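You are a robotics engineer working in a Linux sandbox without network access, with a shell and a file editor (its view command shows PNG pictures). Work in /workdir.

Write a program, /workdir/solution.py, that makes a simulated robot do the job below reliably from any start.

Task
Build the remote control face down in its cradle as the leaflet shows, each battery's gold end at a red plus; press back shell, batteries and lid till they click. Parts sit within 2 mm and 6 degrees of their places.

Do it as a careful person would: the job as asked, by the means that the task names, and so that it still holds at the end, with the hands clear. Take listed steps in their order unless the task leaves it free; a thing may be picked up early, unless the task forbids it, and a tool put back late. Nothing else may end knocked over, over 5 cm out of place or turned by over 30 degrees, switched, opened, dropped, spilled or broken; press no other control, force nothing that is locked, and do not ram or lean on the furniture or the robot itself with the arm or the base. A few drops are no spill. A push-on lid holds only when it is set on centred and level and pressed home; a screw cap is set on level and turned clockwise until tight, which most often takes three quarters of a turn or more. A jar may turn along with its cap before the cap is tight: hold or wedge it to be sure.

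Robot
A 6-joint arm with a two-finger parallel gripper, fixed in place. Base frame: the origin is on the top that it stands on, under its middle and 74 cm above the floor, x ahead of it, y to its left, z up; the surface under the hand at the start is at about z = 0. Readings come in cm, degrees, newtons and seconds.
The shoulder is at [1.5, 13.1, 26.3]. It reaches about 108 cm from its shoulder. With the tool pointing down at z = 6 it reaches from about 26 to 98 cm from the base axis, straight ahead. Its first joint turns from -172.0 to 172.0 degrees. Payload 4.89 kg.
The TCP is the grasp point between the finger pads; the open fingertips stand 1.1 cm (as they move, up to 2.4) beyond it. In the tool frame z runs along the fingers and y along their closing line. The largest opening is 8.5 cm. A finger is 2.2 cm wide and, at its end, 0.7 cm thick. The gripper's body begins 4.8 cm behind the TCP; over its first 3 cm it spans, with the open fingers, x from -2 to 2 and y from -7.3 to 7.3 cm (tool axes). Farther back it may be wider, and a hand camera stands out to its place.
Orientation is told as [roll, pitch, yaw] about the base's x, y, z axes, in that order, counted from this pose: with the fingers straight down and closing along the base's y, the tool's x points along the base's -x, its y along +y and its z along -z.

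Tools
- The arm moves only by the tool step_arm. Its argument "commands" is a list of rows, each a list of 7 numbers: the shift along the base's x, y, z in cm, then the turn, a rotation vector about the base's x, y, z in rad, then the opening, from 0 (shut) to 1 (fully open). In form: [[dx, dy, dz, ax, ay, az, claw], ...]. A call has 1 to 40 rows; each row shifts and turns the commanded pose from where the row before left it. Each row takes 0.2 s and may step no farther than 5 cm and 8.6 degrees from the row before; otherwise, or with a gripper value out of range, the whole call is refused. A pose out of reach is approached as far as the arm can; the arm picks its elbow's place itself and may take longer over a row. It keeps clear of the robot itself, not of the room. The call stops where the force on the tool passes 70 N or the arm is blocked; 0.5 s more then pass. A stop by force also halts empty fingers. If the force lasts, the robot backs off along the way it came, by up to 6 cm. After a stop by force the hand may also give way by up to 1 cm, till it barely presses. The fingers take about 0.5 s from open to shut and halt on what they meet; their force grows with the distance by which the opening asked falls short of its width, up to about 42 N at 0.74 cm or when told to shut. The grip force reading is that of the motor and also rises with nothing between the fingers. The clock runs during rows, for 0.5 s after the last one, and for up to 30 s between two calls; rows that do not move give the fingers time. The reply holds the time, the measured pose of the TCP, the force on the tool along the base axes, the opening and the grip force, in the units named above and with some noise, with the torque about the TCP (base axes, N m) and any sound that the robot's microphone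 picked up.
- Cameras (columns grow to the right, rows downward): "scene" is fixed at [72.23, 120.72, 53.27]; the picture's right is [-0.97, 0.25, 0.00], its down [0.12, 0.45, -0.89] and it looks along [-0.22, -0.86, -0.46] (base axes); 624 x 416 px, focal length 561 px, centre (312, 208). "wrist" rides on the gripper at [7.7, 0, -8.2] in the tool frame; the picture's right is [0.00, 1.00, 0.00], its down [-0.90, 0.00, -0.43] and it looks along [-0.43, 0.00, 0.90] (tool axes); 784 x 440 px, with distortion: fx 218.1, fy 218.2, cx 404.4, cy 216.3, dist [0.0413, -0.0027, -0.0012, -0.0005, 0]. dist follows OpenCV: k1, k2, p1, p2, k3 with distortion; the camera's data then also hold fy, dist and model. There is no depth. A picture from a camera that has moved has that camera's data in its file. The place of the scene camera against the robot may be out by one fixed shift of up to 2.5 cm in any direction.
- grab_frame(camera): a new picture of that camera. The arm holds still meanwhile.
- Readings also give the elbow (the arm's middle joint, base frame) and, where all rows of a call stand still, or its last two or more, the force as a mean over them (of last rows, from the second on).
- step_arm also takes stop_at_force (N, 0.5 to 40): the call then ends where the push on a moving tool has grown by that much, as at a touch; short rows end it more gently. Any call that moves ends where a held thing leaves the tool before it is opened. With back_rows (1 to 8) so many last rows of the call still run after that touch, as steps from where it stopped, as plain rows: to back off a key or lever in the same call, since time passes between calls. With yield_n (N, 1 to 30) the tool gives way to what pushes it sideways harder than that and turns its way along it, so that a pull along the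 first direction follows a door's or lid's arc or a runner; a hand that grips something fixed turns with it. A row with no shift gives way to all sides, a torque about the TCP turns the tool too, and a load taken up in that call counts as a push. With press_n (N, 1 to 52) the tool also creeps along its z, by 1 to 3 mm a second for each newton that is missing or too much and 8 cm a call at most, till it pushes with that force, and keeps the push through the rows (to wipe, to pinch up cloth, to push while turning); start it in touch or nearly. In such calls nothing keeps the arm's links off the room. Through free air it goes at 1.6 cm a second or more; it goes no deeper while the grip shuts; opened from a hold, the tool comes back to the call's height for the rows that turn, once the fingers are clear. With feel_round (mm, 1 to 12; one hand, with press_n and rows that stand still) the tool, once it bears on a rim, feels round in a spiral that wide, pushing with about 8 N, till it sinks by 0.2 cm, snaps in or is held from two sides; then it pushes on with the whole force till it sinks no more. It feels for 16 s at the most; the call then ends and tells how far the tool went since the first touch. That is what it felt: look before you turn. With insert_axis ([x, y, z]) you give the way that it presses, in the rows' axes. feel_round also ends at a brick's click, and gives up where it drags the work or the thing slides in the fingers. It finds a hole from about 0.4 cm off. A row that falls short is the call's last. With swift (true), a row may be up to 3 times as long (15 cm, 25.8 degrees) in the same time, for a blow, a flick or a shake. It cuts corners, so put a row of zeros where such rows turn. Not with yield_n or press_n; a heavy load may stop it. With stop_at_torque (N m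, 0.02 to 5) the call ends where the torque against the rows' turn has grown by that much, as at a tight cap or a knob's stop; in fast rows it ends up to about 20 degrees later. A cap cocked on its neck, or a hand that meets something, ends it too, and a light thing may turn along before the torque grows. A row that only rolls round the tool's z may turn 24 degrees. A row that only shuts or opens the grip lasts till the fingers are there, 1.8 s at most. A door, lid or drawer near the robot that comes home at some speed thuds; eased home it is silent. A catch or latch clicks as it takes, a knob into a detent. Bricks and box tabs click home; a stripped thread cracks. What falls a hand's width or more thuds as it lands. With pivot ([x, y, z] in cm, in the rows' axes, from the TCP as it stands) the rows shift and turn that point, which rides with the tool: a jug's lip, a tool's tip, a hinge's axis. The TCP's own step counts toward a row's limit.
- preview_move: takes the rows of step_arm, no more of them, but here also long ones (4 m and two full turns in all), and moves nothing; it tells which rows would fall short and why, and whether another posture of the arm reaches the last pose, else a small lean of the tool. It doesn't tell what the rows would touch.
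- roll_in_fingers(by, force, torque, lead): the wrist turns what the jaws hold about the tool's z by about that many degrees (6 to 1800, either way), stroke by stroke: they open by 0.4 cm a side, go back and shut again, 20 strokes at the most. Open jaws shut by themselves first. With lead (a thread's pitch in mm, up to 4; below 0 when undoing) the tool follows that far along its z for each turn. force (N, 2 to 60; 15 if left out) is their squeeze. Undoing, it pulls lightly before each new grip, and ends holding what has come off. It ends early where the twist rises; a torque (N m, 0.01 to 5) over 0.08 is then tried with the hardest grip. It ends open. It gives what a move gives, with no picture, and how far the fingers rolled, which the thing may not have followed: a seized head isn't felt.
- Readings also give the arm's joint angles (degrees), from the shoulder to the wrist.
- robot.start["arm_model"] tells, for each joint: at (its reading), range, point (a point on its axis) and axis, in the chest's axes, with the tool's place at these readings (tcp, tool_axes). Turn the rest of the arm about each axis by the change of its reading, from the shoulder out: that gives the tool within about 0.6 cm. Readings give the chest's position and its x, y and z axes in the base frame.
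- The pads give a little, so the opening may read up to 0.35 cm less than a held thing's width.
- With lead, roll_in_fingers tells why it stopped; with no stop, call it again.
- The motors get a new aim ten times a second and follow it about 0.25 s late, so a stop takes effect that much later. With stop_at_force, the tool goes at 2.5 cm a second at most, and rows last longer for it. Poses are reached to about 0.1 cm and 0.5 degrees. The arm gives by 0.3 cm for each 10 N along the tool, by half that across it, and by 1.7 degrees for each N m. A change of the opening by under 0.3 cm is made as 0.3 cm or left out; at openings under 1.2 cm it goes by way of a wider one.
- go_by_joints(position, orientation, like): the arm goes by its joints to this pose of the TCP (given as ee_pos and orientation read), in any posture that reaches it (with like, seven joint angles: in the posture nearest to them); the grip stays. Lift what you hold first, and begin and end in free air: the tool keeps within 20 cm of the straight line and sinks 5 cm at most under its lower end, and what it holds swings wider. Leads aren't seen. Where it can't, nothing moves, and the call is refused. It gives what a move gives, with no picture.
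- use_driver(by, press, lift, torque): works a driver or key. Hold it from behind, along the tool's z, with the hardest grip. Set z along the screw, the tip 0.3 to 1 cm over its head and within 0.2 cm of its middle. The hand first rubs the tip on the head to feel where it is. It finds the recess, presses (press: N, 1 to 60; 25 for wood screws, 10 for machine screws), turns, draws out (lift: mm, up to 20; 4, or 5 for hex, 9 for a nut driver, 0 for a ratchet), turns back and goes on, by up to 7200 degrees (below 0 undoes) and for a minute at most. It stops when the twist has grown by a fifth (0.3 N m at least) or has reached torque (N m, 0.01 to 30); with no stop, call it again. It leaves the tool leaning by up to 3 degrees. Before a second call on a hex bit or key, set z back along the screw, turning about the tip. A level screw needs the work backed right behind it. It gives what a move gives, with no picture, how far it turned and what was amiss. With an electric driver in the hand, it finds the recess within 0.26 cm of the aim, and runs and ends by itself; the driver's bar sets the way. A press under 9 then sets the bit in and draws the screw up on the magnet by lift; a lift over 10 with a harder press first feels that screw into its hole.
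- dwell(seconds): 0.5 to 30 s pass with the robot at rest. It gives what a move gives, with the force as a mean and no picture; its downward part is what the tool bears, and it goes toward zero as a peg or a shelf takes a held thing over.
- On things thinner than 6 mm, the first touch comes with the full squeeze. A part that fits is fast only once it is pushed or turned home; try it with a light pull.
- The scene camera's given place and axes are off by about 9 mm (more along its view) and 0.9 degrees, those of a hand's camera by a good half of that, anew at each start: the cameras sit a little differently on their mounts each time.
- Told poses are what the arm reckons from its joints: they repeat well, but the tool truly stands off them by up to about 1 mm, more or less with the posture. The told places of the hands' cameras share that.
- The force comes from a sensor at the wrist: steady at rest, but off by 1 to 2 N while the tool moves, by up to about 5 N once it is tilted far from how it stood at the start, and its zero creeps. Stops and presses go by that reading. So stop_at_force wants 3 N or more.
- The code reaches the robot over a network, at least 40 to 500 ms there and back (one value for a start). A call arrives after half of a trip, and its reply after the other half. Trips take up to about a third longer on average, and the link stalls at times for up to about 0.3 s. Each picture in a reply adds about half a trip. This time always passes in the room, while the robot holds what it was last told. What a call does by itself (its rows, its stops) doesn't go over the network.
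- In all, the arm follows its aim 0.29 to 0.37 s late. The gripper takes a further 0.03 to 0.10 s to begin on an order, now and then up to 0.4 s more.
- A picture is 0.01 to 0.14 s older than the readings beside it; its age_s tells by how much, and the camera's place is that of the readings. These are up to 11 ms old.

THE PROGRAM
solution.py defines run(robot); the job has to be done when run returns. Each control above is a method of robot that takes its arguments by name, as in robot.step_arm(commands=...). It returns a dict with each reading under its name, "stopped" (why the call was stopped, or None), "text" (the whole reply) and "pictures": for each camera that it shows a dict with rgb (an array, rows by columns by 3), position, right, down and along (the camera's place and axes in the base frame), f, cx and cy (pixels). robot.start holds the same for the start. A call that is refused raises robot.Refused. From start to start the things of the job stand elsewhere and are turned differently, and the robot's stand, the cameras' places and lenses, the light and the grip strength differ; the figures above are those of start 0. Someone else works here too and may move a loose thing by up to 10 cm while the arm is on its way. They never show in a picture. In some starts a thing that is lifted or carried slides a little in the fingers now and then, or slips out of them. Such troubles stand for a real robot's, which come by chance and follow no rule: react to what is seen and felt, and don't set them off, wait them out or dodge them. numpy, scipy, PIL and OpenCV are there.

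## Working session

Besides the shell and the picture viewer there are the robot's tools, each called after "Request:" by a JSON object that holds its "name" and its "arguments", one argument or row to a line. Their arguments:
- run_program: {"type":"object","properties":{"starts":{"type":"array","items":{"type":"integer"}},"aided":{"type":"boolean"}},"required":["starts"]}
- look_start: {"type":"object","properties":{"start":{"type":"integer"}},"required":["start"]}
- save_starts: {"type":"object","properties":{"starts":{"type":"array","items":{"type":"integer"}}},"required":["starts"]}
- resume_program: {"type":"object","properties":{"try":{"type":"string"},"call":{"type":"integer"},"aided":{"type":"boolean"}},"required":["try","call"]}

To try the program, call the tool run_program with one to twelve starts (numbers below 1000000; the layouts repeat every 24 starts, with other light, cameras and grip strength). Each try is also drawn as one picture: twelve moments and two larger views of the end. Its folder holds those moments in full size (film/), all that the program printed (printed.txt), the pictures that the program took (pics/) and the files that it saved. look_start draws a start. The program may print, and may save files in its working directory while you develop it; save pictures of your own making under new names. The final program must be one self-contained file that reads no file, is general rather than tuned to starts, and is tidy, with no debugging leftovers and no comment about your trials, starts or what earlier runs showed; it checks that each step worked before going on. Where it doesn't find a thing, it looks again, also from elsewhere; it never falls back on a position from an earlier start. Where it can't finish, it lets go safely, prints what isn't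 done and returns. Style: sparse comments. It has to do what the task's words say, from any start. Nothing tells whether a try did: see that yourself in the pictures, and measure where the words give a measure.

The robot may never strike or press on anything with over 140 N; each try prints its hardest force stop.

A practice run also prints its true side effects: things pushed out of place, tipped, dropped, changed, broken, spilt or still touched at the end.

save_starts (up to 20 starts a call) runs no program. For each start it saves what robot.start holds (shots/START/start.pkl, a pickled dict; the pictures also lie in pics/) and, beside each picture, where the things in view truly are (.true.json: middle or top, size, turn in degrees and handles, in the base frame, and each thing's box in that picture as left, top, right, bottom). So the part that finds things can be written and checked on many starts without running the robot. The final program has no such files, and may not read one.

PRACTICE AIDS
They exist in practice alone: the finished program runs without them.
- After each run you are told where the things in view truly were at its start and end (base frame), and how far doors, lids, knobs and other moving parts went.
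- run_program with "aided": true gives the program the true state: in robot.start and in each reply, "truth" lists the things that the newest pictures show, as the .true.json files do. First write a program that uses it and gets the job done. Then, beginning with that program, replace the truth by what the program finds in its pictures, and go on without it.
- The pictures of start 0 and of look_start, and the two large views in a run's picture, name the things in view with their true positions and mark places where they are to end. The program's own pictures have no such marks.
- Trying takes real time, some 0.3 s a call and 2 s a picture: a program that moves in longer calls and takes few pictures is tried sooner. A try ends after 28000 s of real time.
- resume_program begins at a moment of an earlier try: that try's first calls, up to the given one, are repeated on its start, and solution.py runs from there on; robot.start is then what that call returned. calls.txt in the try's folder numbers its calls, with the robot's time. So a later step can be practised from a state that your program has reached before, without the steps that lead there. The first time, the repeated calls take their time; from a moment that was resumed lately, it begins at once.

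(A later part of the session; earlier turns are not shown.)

```bash
cd /workdir; dev/S; df -h /workdir | tail -1; du -sh runs/029_start48
```

```text
48(L0) [power_key] shift; [first_battery] coax (.00 .24 .00 y0.1 t0.0) -.28; coax (-.02 .26 .00 y-.1 t0.0) -.27; coax (-.12 .14 .00 y0.1 t0.0) -.19; shift NONE; TROUBLE there is no way to grip the ; shift NONE; TROUBLE there is no way to grip the ; shift NONE; TROUBLE there is no way to grip the ; shift NONE; TROUBLE there is no way to grip the ; shift NONE; TROUBLE there is no way to grip the ; shift NONE; TROUBLE there is no way to grip the ; shift NONE; TROUBLE there is no way to grip the ; shift NONE; TROUBLE there is no way to grip the ; STOPPED the  does not go in; END;
49(L1) [front_shell] coax (-.15 -.04 .00 y0.1 t0.0) -.02; [key_mat] shift; T:fingers do not get round the ; shift; T:fingers do not get round the ; shift; T:fingers do not get round the ; shift; T:fingers do not get round the ; shift; T:fingers do not get round the ; shift; T:fingers do not get round the ; shift; T:fingers do not get round the ; shift; T:fingers do not get round the ; shift; T:fingers do not get round the ; STOPPED the  does not go in; END;
50(L2) [rocker] shift; [back_shell] T: has slipped out; [first_battery] coax (-.02 .21 .00 y0.5 t0.0) -.18; coax (-.08 .15 .00 y0.1 t0.0) -.30; coax (-.12 .14 .00 y0.3 t0.0) -.24; shift NONE; TROUBLE there is no way to grip the ; shift NONE; TROUBLE there is no way to grip the ; shift NONE; TROUBLE there is no way to grip the ; shift NONE; TROUBLE there is no way to grip the ; shift NONE; TROUBLE there is no way to grip the ; shift NONE; TROUBLE there is no way to grip the ; shift NONE; TROUBLE there is no way to grip the ; shift NONE; TROUBLE there is no way to grip the ; STOPPED the  does not go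 in; END;
51(L3) [front_shell] shift NONE; TROUBLE there is no way to grip the ; shift NONE; TROUBLE there is no way to grip the ; shift NONE; TROUBLE there is no way to grip the ; shift NONE; TROUBLE there is no way to grip the ; shift NONE; TROUBLE there is no way to grip the ; shift NONE; TROUBLE there is no way to grip the ; shift NONE; TROUBLE there is no way to grip the ; shift NONE; TROUBLE there is no way to grip the ; shift NONE; TROUBLE there is no way to grip the ; STOPPED the  does not go in; END;
52(L4) [front_shell] stuck .26; [power_key] shift NONE; TROUBLE there is no way to grip the ; shift NONE; TROUBLE there is no way to grip the ; shift NONE; TROUBLE there is no way to grip the ; shift NONE; TROUBLE there is no way to grip the ; shift NONE; TROUBLE there is no way to grip the ; shift NONE; TROUBLE there is no way to grip the ; shift NONE; TROUBLE there is no way to grip the ; shift NONE; TROUBLE there is no way to grip the ; shift NONE; TROUBLE there is no way to grip the ; STOPPED the  does not go in; END;
53(L5) [key_mat] SLID .29 [1.00 -2.70 .45] [-.02 .02 .27]; [infrared_window] T: has slipped out; stuck .50; coax (.17 -.02 .00 y-.4 t0.0) .01; [back_shell] coax (-.03 .06 .00 y-.1 t0.0) -.02; [second_battery] coax (-.02 .18 .00 y0.2 t0.0) -.12; coax (.00 .12 .00 y-.6 t0.0) -.05; coax (.11 .17 .00 y-.1 t0.0) -.07; shift NONE; TROUBLE there is no way to grip the ; shift NONE; TROUBLE there is no way to grip the ; shift NONE; TROUBLE there is no way to grip the ; shift NONE; TROUBLE there is no way to grip the ; shift NONE; TROUBLE there is no way to grip the ; shift NONE; TROUBLE there is no way to grip the ; shift NONE; TROUBLE there is no way to grip the ; shift NONE; TROUBLE there is no way to grip the ; STOPPED the  does not go in; END;
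/dev/vda        252G  6.4G   75G   8% /
343M	runs/029_start48
```

```bash
cd /workdir; wc -l src/*.py; ls dev runs | head -80
```

```text
   67 src/a_base.py
   99 src/b_shape.py
  101 src/c_parts.py
  185 src/d_fit.py
   23 src/dev_log.py
  148 src/e_arm.py
  101 src/f_world.py
  176 src/g_find.py
   63 src/h_station.py
  128 src/i_survey.py
   76 src/j_grips.py
  271 src/k_hands.py
  238 src/l_job.py
 1676 total
dev:
L
S
__pycache__
ba.py
ba2.py
basic.py
ck.py
collect.py
data.py
fing.py
meas.py
models0.py
pfit.py
snaps.py
t_cal.py
t_fp.py
t_fr.py
t_ir.py
t_pin.py
t_sight.py
t_spots.py
view.py

runs:
002_start1
004_start0
006_start216
007_start216
008_start216
009_start216
010_start0
011_start1
011_start2
011_start3
011_start4
012_start25
012_start26
012_start28
012_start30
012_start35
012_start37
012_start42
012_start43
013_start29
013_start30
013_start31
013_start32
013_start33
013_start34
013_start36
013_start38
013_start39
014_start24
014_start27
014_start40
014_start41
014_start43
014_start44
014_start45
014_start46
014_start47
015_start24
016_start24
017_start24
018_start24
019_start24
020_start24
021_start24
022_start24
023_start24
024_start24
025_start24
026_start24
027_start216
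028_start216
029_start48
029_start49
029_start50
029_start51
```

```bash
cd /workdir; cat src/l_job.py
```

```text
from k_hands import *  # dev


# ---------------------------------------------------------------- the job

class Step:
    """A part, what it goes into and its seat there. rim: the height at which it may first meet something;
    floor: the least height for the fingertips; tops: points on it, with the tool's yaw, to feel or press it at;
    proud: how far it stands out till it is clicked home."""

    def __init__(self, name, into, seat, rim, floor, *tops, proud=0.0):
        self.name, self.into, self.seat, self.rim, self.floor, self.proud = name, into, seat, rim, floor, proud
        self.tops = [downward(*top) for top in tops]


CASE_STEPS = (
    Step('front shell', 'cradle', flat(0, 0, 1.6), 2.17, 0, (0, -5.5, 0.2, 90), (0, 5.5, 0.2, 90)),
    Step('display frame', 'front shell', flat(0, 5.0, 0.2), 0.66, 0.33, (0, 0, 0.09, 90)),
    Step('display', 'front shell', flat(0, 5.0, 0.3), 0.6, 0.63, (0, 0, 0.3, 90)),
    Step('rocker', 'front shell', flat(-PITCH[0], 0.963, -0.26), 0.46, 0.68, (0.3, 0, PAD, 90)),
    Step('power key', 'front shell', flat(PITCH[0], 1.941, -0.26), 0.46, 0.68, (-0.3, -0.3, PAD, 90)),
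    Step('key mat', 'front shell', flat(0, -0.014, -0.26), 0.46, 0.68, (0.3, -1, PAD, 90)),
    Step('infrared window', 'front shell', flat(0, 7.715, 0.2), 0.94, 0.68, (0, 0.3, 1.15, 0)),
    Step('circuit board', 'front shell', flat(0, 1.79, 0.65), 1.25, 0, (0, -3.9, 0.13, 90), (0, 3.5, 0.13, 0)),
    Step('back shell', 'front shell', flat(0, 0, 0.58), 1.35, 0, (0, 0, 1.6, 90), proud=0.12))
LID_STEP = Step('battery lid', 'back shell', flat(0, BAY, 1.45), 1.6, 1.64, (0, 0, 0.15, 90), proud=0.12)


def battery_step(name, side, plus):
    """side: which half of the bay; plus: the end of that half that has the red plus."""
    return Step(name, 'back shell', flat(0.71 * side, BAY, 0.87, 90 - 90 * plus), 2.1, 1.65,
                (-0.3 * side * plus, 0, 0.51, 90), proud=0.42)


class Builder(Hands):
    def base(self, step):
        return self.cradle if step.into == 'cradle' else self.parts[step.into].pose

    def seat(self, step):
        return self.base(step) @ step.seat

    def put(self, step):
        def tool_at(z):
            return self.base(step) @ raised(step.seat, z - step.seat[2, 3]) @ inv(self.hold)

        part, rest = self.held, step.seat[2, 3] + step.proud
        self.travel(tool_at(step.rim + 3.5))
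        self.move(tool_at(step.rim + 1.8), pace=1.5)
        self.check_hold(around(self.scene(), self.seat(step)[:3, 3], 6))
        tips = apply(step.seat @ inv(self.hold), (0, 0, tip_of(self.width)))[2]
        end = max(step.seat[2, 3] + step.floor - tips, rest - 0.1)
        self.settle(tool_at(max(step.rim + 0.15, end + 0.03)))
        if end < step.rim:
            self.creep(raised(self.tool, tool_at(end)[2, 3] - self.tool[2, 3]), 6)
            if self.tool[2, 3] > tool_at(max(end, rest))[2, 3] + 0.2:
                log('!stuck', self.tool[2, 3] - tool_at(max(end, rest))[2, 3])  # dev
                self.follow([self.aim] * 2, rest=0, press_n=8, feel_round=3)
                log(self.reply.get('the tool went since the first touch'), str(self.reply['stopped'])[:40])  # dev
                self.aim = self.tool
        snap(self.look(), [(part.shape, self.tool @ self.hold)])  # dev
        log('put', inv(self.seat(step)) @ self.tool @ self.hold, end - step.seat[2, 3], self.reply['ft_force'])  # dev
        self.let_go()

    def sighted(self, step, rise):
        """The likeness and pose of the part, taken to lie level at so much above its seat."""
        part, seat = self.parts[step.name], raised(self.seat(step), rise)
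        part.pose, self.opening = seat, FULL
        over = raised(pose(seat[:3, 3], downward(0, 0, 0, swing_and_yaw(self.aim)[1])[:3, :3]), 5.5)
        self.travel(over)
        views = self.look_over(over, ((-3, 3.5), (-3, -3.5), (-7, 0)))
        P = refine(part.shape, seat, views, self.near(part), zooms_for(part), LEVEL)
        score = likeness(part.shape, P, views, [])
        log('sighted', score, inv(seat) @ P)  # dev
        snap(views[-1], [(part.shape, P)])  # dev
        return score, P

    def touch(self, T, opening=0.0):
        """Brings the fingertips down on the point of a pose; gives how much higher than that they meet something."""
        self.opening = opening
        tips = min((backed(T @ flat(0, 0, 0, a), tip_of(opening)) for a in (0, 180)),
                   key=lambda P: self.awkward(P, opening) + gap(P, self.aim)[1] / 90)
        self.travel(raised(tips, 3))
        self.move(raised(tips, 0.9), pace=1.5, rest=2)
        self.creep(raised(tips, -0.5), 3, 0.12)
        log('touch', self.tool[2, 3] - tips[2, 3])  # dev
        return self.tool[2, 3] - tips[2, 3]

    def back_off(self):
        self.move(raised(self.aim, 3.5), pace=1.5)
        self.aim = self.tool

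    def height(self, T):
        height = self.touch(T)
        self.back_off()
        return height

    def press_home(self, step):
        """Presses harder and harder till the part clicks; tells whether it is home."""
        top = self.seat(step) @ step.tops[0]
        if self.touch(top) < step.proud + 0.15:
            for force in (15, 30, 42, 52):
                if not self.clicked:
                    self.follow([self.aim] * 8, rest=0, press_n=force)
                    log('press', force, self.tool[2, 3] - self.aim[2, 3])  # dev
        self.back_off()
        return abs(self.height(top)) < (0.15 if self.clicked else 0.05)

    def coax(self, step, radius):
        """Drags a part that sits a little off into its seat under a light press, and rubs it round there."""
        part, seat = self.parts[step.name], self.seat(step)
        here = flat(*part.pose[:2, 3], seat[2, 3], yaw_of(part.pose))
        self.touch(raised(here @ step.tops[0], step.proud + 0.3))
        goal = seat @ inv(here) @ self.aim
        ring = [pose((x, y, 0)) @ goal for x, y in disc(radius, n=12)]
        self.follow(self.line(self.aim, goal, 0.08) + ring + ring[:4] + [goal], press_n=4)
        log('!coax', inv(seat) @ here, self.tool[2, 3] - goal[2, 3])  # dev
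        self.aim = self.tool
        self.back_off()

    def secure(self, step):
        """Checks that the part sits in its seat and helps it in; tells whether that came about."""
        part, seat = self.parts[step.name], self.seat(step)
        for radius in (0.15, 0.25, 0.3, None):
            score, P = self.sighted(step, step.proud * (not self.clicked))
            far, askew = np.linalg.norm((P - seat)[:2, 3]), gap(P, seat)[1]
            if score > 0.12 and far < 0.17 and askew < 4.5:
                if part.shape is FRONT:
                    heights = [self.height(P @ top) for top in step.tops]
                    if np.ptp(heights) < 0.08 and abs(heights[0]) < 0.3:
                        part.pose = P
                        return True
                elif self.press_home(step) if step.proud else all(abs(self.height(seat @ top)) < 0.11 for top in step.tops):
                    part.pose = seat
                    return True
            part.pose = P
            if not self.inspect(part, part.middle) and score < 0.12:
                return False
            if part.twofold and gap(part.pose, seat)[1] > 90:
                part.pose = spun(part.shape, part.pose, 180)
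            far, askew = gap(part.pose, seat)
            if radius is None or far > 1.2 or askew > 30:
                return False
            self.coax(step, radius)

    def gauge(self):
        """Sets the camera right against the seated front shell, whose height is felt."""
        front = self.parts['front shell']
        rise = self.touch(front.pose @ downward(0, -5.5, 0.2, 90), 2.5)
        self.back_off()
        self.opening, views = FULL, []
        for yaw in (0, 180):
            for x, y, z in ((0, 2, 4.2), (0, -4, 7), (6, -3, 6), (7, 4, 4.2), (-2, 6, 5.5)):
                T = front.pose @ flat(0, y, 0, yaw) @ downward(x, 0, z, 0)
                if self.room(T) > 1:
                    self.travel(T)
                    views.append(self.look())
        old = self.eye.fix.copy()  # dev
        front.pose, = calibrate(self.eye, [(FRONT, raised(front.pose, rise))], views, self.fixtures,
                                (0.3, 0.6, 1.2, 1.2), doubt=1e-4)
        log('gauge', len(views), rise, twist_of(inv(old) @ self.eye.fix) * (1, 1, 1, 57.3, 57.3, 57.3), inv(self.cradle) @ front.pose)  # dev
        self.cradle, *self.trays = [refine(s, flat(*T[:2, 3], 0, yaw_of(T)), self.close_views, (), (0.4, 0.8), LEVEL)
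                                    for s, T in self.fixtures]

    def orient(self, part, grip, spin):
        """Settles which face of the infrared window is the outer one, from views along it."""
        over = raised(spun(WINDOW, part.pose, spin) @ grip.pose, 3.2)
        self.travel(raised(over, 1.5))
        views = self.look_over(over, ((0, 0), (-3, 0), (2, 0)))
        T, clear = outward(part.pose, views + part.views, self.near(part))
        log('outward', T, clear)  # dev
        part.pose = spun(WINDOW, part.pose, 180 * (gap(T, part.pose)[1] > 90))

    def attempt(self, step):
        part = self.parts[step.name]
        plan = self.choose(part, self.seat(step), part.twofold)
        if plan and part.shape is WINDOW:
            self.orient(part, *plan[:2])
            plan = self.choose(part, self.seat(step), False)
        if not plan:
            self.shift(part)
            return False
        self.clicked = False
        self.take(part, *plan)
        self.put(step)
        return self.secure(step)

    def get_clear(self):
        """Sets down what is held and lifts the hand."""
        if self.held:
            self.set_down(self.origin)
        self.move(raised(self.aim, max(HIGH + 1 - self.lowest(self.aim), 0.5)), pace=1.5)

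    def fit_in(self, step):
        checkpoint(self, step.name)  # dev
        part = self.parts[step.name]
        for _ in range(9):
            self.locate(part)
            try:
                part.seated = self.attempt(step)
            except Trouble as trouble:
                log('!TROUBLE', trouble)  # dev
                self.get_clear()
            if part.seated:
                return
        raise Trouble(f'the {part.name} does not go in')

    def plus_ends(self):
        """For each half of the battery bay, the end that shows the red plus."""
        back = self.parts['back shell'].pose
        view = self.look_at(apply(back, (0, BAY, 0.36)), yaw_of(back) + 90, 1, 0, 14)
        marks = apply(back, [[(0.71 * side, BAY + 1.45 * end, 0.36) for end in SIDES] for side in SIDES])
        green = tints(view.sample(*view.project(marks), 1.0)[0])[..., 2]
        log('plus', green)  # dev
        return [SIDES[k] for k in green.argmin(1)]

    def build(self):
        self.find_station()
        self.take_stock()
        self.fit_in(CASE_STEPS[0])
        self.gauge()
        for step in CASE_STEPS[1:]:
            self.fit_in(step)
        for name, side, plus in zip(('first battery', 'second battery'), SIDES, self.plus_ends()):
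            self.fit_in(battery_step(name, side, plus))
        self.fit_in(LID_STEP)


def run(robot):
    builder = Builder(robot)
    builder = BUILDER[0] if BUILDER else builder  # dev
    try:
        builder.build()
    except (Trouble, robot.Refused) as trouble:
        left = [name for name, part in builder.parts.items() if not part.seated and name != 'filter']
        log('!STOPPED', trouble)  # dev
        print(f'Stopped: {trouble}. Not built in: {", ".join(left)}.')
    builder.get_clear()
    builder.move(raised(builder.aim, 10))
```

```bash
cd /workdir; cat src/k_hands.py
```

```text
from j_grips import *  # dev


# ---------------------------------------------------------------- picking and placing

LEVEL = (1, 1, 1e-4, 1e-4, 1e-4, 1)


class Hands(Station):
    """Finds, takes and sets down parts."""

    def __init__(self, robot):
        super().__init__(robot)
        self.parts, self.held, self.hold = all_parts(), None, None

    def scene(self, *without):
        parts = [p for p in self.parts.values() if p.pose is not None and p not in without and p is not self.held]
        return self.fixtures + [(LEAFLET, T) for T in self.leaflets] + [(p.shape, p.pose) for p in parts]

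    def near(self, part):
        return around(self.scene(part), part.middle, part.radius + 2)

    def take_stock(self):
        """Rough places of the loose parts. The shells look alike and may lie on each other, so both orders are tried."""
        def spot(part):
            part.pose = None
            part.sightings = [f for f in sight(part, self.survey, self.cradle, self.trays, self.scene()) if f[0] > 0.1]
            score, part.pose = part.sightings[0] if part.sightings else (0.0, None)
            return score

        loose = [p for p in self.parts.values() if not p.seated]
        for part in loose:
            part.pose = None
        front, back = self.parts['front shell'], self.parts['back shell']
        scores = {}
        for part in loose:
            scores[part] = spot(part)
            if part is back and front in loose:
                first = [(p.sightings, p.pose) for p in (front, back)]
                front.pose = None
                if spot(back) + spot(front) < scores[front] + scores[back]:
                    (front.sightings, front.pose), (back.sightings, back.pose) = first
        log('stock', [(p.name[:9], p.sightings[0][0] if p.sightings else None) for p in loose])  # dev

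    def inspect(self, part, spot):
        """Looks closely for the part round a spot; tells whether it is there."""
        height = 15 if part.radius > 5 else 12.5
        views = [self.look_at(spot, yaw_of(self.cradle) + 90, back, side, height)
                 for back, side in ((2.5, -5.5), (9, 0), (2.5, 5.5))]
        hidden = [self.parts['back shell']] if part.shape is FRONT else []
        score, T = pin_down(part, spot, views, self.scene(part, *hidden), 8 if part.radius > 7 else 1.5)
        log('inspect', part.name, score, T)  # dev
        snap(views[1], [(part.shape, T)])  # dev
        if score > 0.3:
            part.pose, part.views = T, views
            part.pose = levelled(part, views, self.near(part))
        return score > 0.3

    def locate(self, part):
        self.opening = FULL
        if part.pose is not None and self.inspect(part, part.middle):
            return
        for spin, spread in ((90, 1.0), (0, 1.3)):
            self.survey = self.look_round(spin, spread)
            self.take_stock()
            if any(self.inspect(part, apply(T, part.shape.middle)) for _, T in part.sightings[:3]):
                return
        raise Trouble(f'the {part.name} is not to be found')

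    def choose(self, part, seat, twofold):
        """The best grip that takes the part as it lies and can bring it to its seat, or None."""
        relief, best = Relief(self.scene(part), part.middle), (np.inf, None)
        for grip in FITTING_GRIPS[part.shape]:
            for spin in (0, 180) if twofold else (0,):
                T = spun(part.shape, part.pose, spin) @ grip.pose
                if grip.cost >= best[0] or T[2, 2] > -0.4:
                    continue
                wide, cost = self.approach(T, grip.width, relief)
                cost += grip.cost + self.awkward(seat @ grip.pose, wide)
                if cost < best[0]:
                    best = cost, (grip, spin, wide)
        return best[1]

    def parking(self, part):
        """A free spot on the table, well within reach."""
        bodies = [(inv(T), s) for s, T in self.scene(part) if s is not LEAFLET]

        def merit(p):
            free = min(np.linalg.norm(q - np.clip(q, s.low, s.high)) for q, s in ((apply(B, p), s) for B, s in bodies))
            return min(free - part.radius, 8) - 0.2 * abs(np.linalg.norm((p - self.shoulder)[:2]) - 56)

        return max(apply(self.cradle, [(x, y, 0) for x in range(-28, 30, 3) for y in range(-28, -12, 3)]), key=merit)

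    def choose_shift(self, part):
        """A grip for a part that lies badly, and the tool's pose for setting it down as upright as can be."""
        spot = self.parking(part)
        here, there = Relief(self.scene(part), part.middle), Relief(self.scene(part), spot, 24, 5)
        outward = np.degrees(np.arctan2(spot[1], spot[0]))
        best = np.inf, None
        for grip in sorted(shifting_grips(part.shape), key=lambda g: g.cost):
            T = part.pose @ grip.pose
            if T[2, 2] > -0.5 or grip.cost > best[0]:
                continue
            wide, cost = self.approach(T, grip.width, here)
            cost += grip.cost + 3 * (1 + T[2, 2])
            if cost > best[0]:
                continue
            hold = inv(grip.pose)
            for lean in range(-40, 70, 5):
                tilt = tilt_of(downward(0, 0, 0, 0, lean) @ hold)
                price = cost + tilt / 15 + 4 * (tilt > 30) + 8 * (tilt > 97) + abs(lean) / 60
                for yaw in outward + np.array([90, -90, 0, 180]) if price < best[0] else ():
                    P = downward(0, 0, 0, yaw, lean)
                    P[:3, 3] = spot - apply(P @ hold, part.shape.middle)
                    P = raised(P, 0.05 - apply(P @ hold, part.shape.a)[:, 2].min())
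                    drop = max(0.1 - there.clearance(apply(P, finger_points(grip.width, grip.width + 0.7))), 0)
                    P = raised(P, drop)
                    full = price + 2 * drop + self.awkward(P, wide)
                    if full < best[0]:
                        best = full, (grip, wide, P)
        log('shift', best[0], best[1] and (part.pose @ best[1][0].pose, best[1][2], best[1][2] @ inv(best[1][0].pose)))  # dev
        return best[1]

    def shift(self, part):
        plan = self.choose_shift(part)
        if not plan:
            raise Trouble(f'there is no way to grip the {part.name}')
        grip, wide, goal = plan
        self.take(part, grip, 0, wide)
        self.set_down(goal)

    def set_down(self, goal):
        self.travel(raised(goal, HIGH))
        self.move(raised(goal, 0.9), pace=1.5)
        self.creep(goal, 4)
        self.let_go()

    def awkward(self, T, width):
        room = min(self.room(P, width) for P in (T, backed(T, 4), raised(T, 4)))
        return np.inf if room < 0.5 else 1 / room + abs(self.posture(T)[1]) / 300

    def approach(self, T, width, relief):
        """The opening with which to come to a grip, and a cost that tells how tight it is."""
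        for cost, (spare, margin) in enumerate(((1.0, 0.3), (0.7, 0.2), (0.5, 0.1))):
            if relief.clearance(apply(T, finger_points(width, width + spare)), margin) > -0.04:
                return width + spare, cost + self.awkward(T, width + spare)
        return width, np.inf

    def settle(self, goal, within=0.025, tries=12):
        """Goes to a pose as exactly as it can: each axis sticks by up to 0.1, anew after each excursion."""
        self.move(goal, pace=1.0, rest=2)
        for k in range(tries):
            off = goal[:3, 3] - self.tool[:3, 3]
            wrong = np.abs(off) > np.array([1, 1, 2]) * within * (1 + k / tries)
            if not wrong.any():
                break
            target = pose(np.where(wrong, goal[:3, 3], self.aim[:3, 3]), goal[:3, :3])
            away = wrong * (np.abs(off) < 0.07) * np.r_[np.sign(off[:2]), 1] * (0.13 + 0.025 * (k % 4))
            self.follow([pose(away) @ target] * 2 * int(away.any()) + [target])

    def creep(self, goal, force, pace=0.15):
        """Goes on by the way that is left to a pose, till the force grows; tells whether it got there."""
        way = goal[:3, 3] - self.tool[:3, 3]
        n = int(np.linalg.norm(way) / pace) + 1
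        return self.follow([pose(way * k / n) @ self.aim for k in range(1, n + 1)], stop_at_force=force)

    def level_with(self, goal):
        for k in range(5):
            off = goal[2, 3] - self.tool[2, 3]
            if abs(off) < 0.035:
                break
            target = raised(self.aim, off)
            self.follow([raised(target, 0.14 + 0.03 * k)] * 2 + [target])

    def look_over(self, over, offsets):
        """Views with the tool turned as it is to work, so that the arm's own errors drop out."""
        views = []
        for x, y in offsets:
            T = raised(over @ pose((x, y, 0)), 0.8 * bool(x or y))
            if self.room(T) > 0.5 and self.lowest(T) > 2:
                self.move(T)
                views.append(self.look())
        return views or [self.look()]

    def take(self, part, grip, spin, wide):
        """Grips the part and lifts it."""
        part.pose = spun(part.shape, part.pose, spin)
        over = backed(part.pose @ grip.pose, 3.2)
        self.opening = wide
        self.travel(raised(over, 1.5))
        views = self.look_over(over, ((0, 4), (0, -4), (-3, 0), (0, 0)))
        level = tilt_of(part.pose) < 0.5
        P = refine(part.shape, part.pose, views, self.near(part), zooms_for(part), LEVEL if level else (1, 1, 1, 1, 1, 1))
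        score = likeness(part.shape, P, views[-1:], self.scene(part))
        log('take', part.name, score, P, *gap(P, part.pose))  # dev
        if score < 0.25 or gap(P, part.pose)[0] > 0.4:
            raise Trouble(f'the {part.name} has moved')
        part.pose = upright(part.shape, P)
        goal = part.pose @ grip.pose
        self.settle(backed(goal, 1.0), 0.05, 3)
        grounded = level and goal[2, 2] < -0.999 and apply(grip.pose, (0, 0, tip_of(grip.width)))[2] < 0.1 \
            and not part.pedestal
        if grounded and not self.creep(raised(goal, -0.3 - tip_of(grip.width) + tip_of(wide)), 3, 0.12):
            rise = self.tool[2, 3] - tip_of(self.width) - part.pose[2, 3]
            log('ground', rise)  # dev
            if abs(rise) < 0.22:
                part.pose, goal = raised(part.pose, rise), raised(goal, rise)
        elif not grounded:
            self.creep(goal, 6, 0.25)
        if gap(goal, self.tool)[0] > 0.25 and self.tool[2, 3] > goal[2, 3]:
            raise Trouble(f'the fingers do not get round the {part.name}')
        self.level_with(goal)
        log('at grip', (inv(goal) @ self.tool)[:3, 3], self.reply['stopped'])  # dev
        if DEBUG: snap(self.look(), [(part.shape, part.pose)])  # dev
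        self.grip(grip.width - 0.27)
        log('gripped', self.width, grip.width, self.reply['grip_force'], self.reply['ft_force'])  # dev
        if abs(self.width - grip.width) > 0.17 or self.reply['grip_force'] < 2.5:
            self.grip(wide)
            raise Trouble(f'the {part.name} is not held')
        self.held, self.hold, self.origin = part, inv(self.tool) @ part.pose, self.tool
        self.hold[1, 3] -= apply(self.hold, grip.point)[1]
        self.load = np.c_[apply(self.hold, part.shape.corners), np.zeros(8)]
        self.move(raised(self.aim, 1.0), pace=0.5, rest=0)
        self.move(raised(self.aim, max(HIGH + 0.2 - self.lowest(self.aim), 1)), pace=2)

    def check_hold(self, others=()):
        """Measures how the part sits in the fingers."""
        part, view = self.held, self.look()
        if self.reply['grip_force'] < 1.5:
            self.held, self.load = None, np.zeros((0, 4))
            raise Trouble(f'the {part.name} has slipped out')
        axes = np.abs(self.hold[:3, :3].T)
        P = refine(part.shape, view.tool @ self.hold, [view], others, zooms_for(part),
                   np.r_[axes @ (0.15, 0.1, 1e-4), axes @ (1e-4, 1e-4, 0.05)])
        change = twist_of(inv(view.tool) @ P @ inv(self.hold))
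        log('hold', likeness(part.shape, P, [view], []), change[3:] * 57.3, (inv(view.tool) @ P - self.hold)[:3, 3], self.width, self.reply['grip_force'])  # dev
        snap(view, [(part.shape, P)])  # dev
        if np.abs(change[:2]).max() > 0.15:  # dev
            Q = refine(part.shape, P, [view], others, zooms_for(part))  # dev
            log('!SLID', likeness(part.shape, Q, [view], []), twist_of(inv(view.tool) @ Q @ inv(self.hold))[3:] * 57.3, (inv(view.tool) @ Q - self.hold)[:3, 3])  # dev
        self.hold = nudged(self.hold, 0.5 * twist_of(inv(view.tool @ self.hold) @ P))

    def let_go(self):
        part, width = self.held, self.width
        part.pose = self.tool @ self.hold
        self.grip(self.opening + 0.34)
        self.grip(width + 0.5)
        self.held, self.load = None, np.zeros((0, 4))
        self.move(backed(self.aim, 0.8), pace=0.4, rest=0)
        self.move(backed(self.aim, 2.7), pace=2)


def zooms_for(part):
    return (1, 2) if part.radius < 5 else (0.6, 1.2)


def levelled(part, views, others):
    """The part's pose; what lies nearly level is taken to lie level."""
    T = upright(part.shape, part.pose)
    if tilt_of(T) > (1.2 if part.radius > 5 else 5.5):
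        return T
    T = pose(apply(T, part.shape.middle)) @ flat(0, 0, 0, yaw_of(T)) @ pose(-part.shape.middle)
    return refine(part.shape, T, views, others, zooms_for(part)[1:], (1, 1, 1, 1e-4, 1e-4, 1))


def upright(shape, T):
    """A battery's pose with its own z as far up as it goes."""
    if shape is not BATTERY:
        return T
    x = unit(np.cross(T[:3, 1], UP))
    return pose(T[:3, 3], np.c_[x, T[:3, 1], np.cross(x, T[:3, 1])])
```

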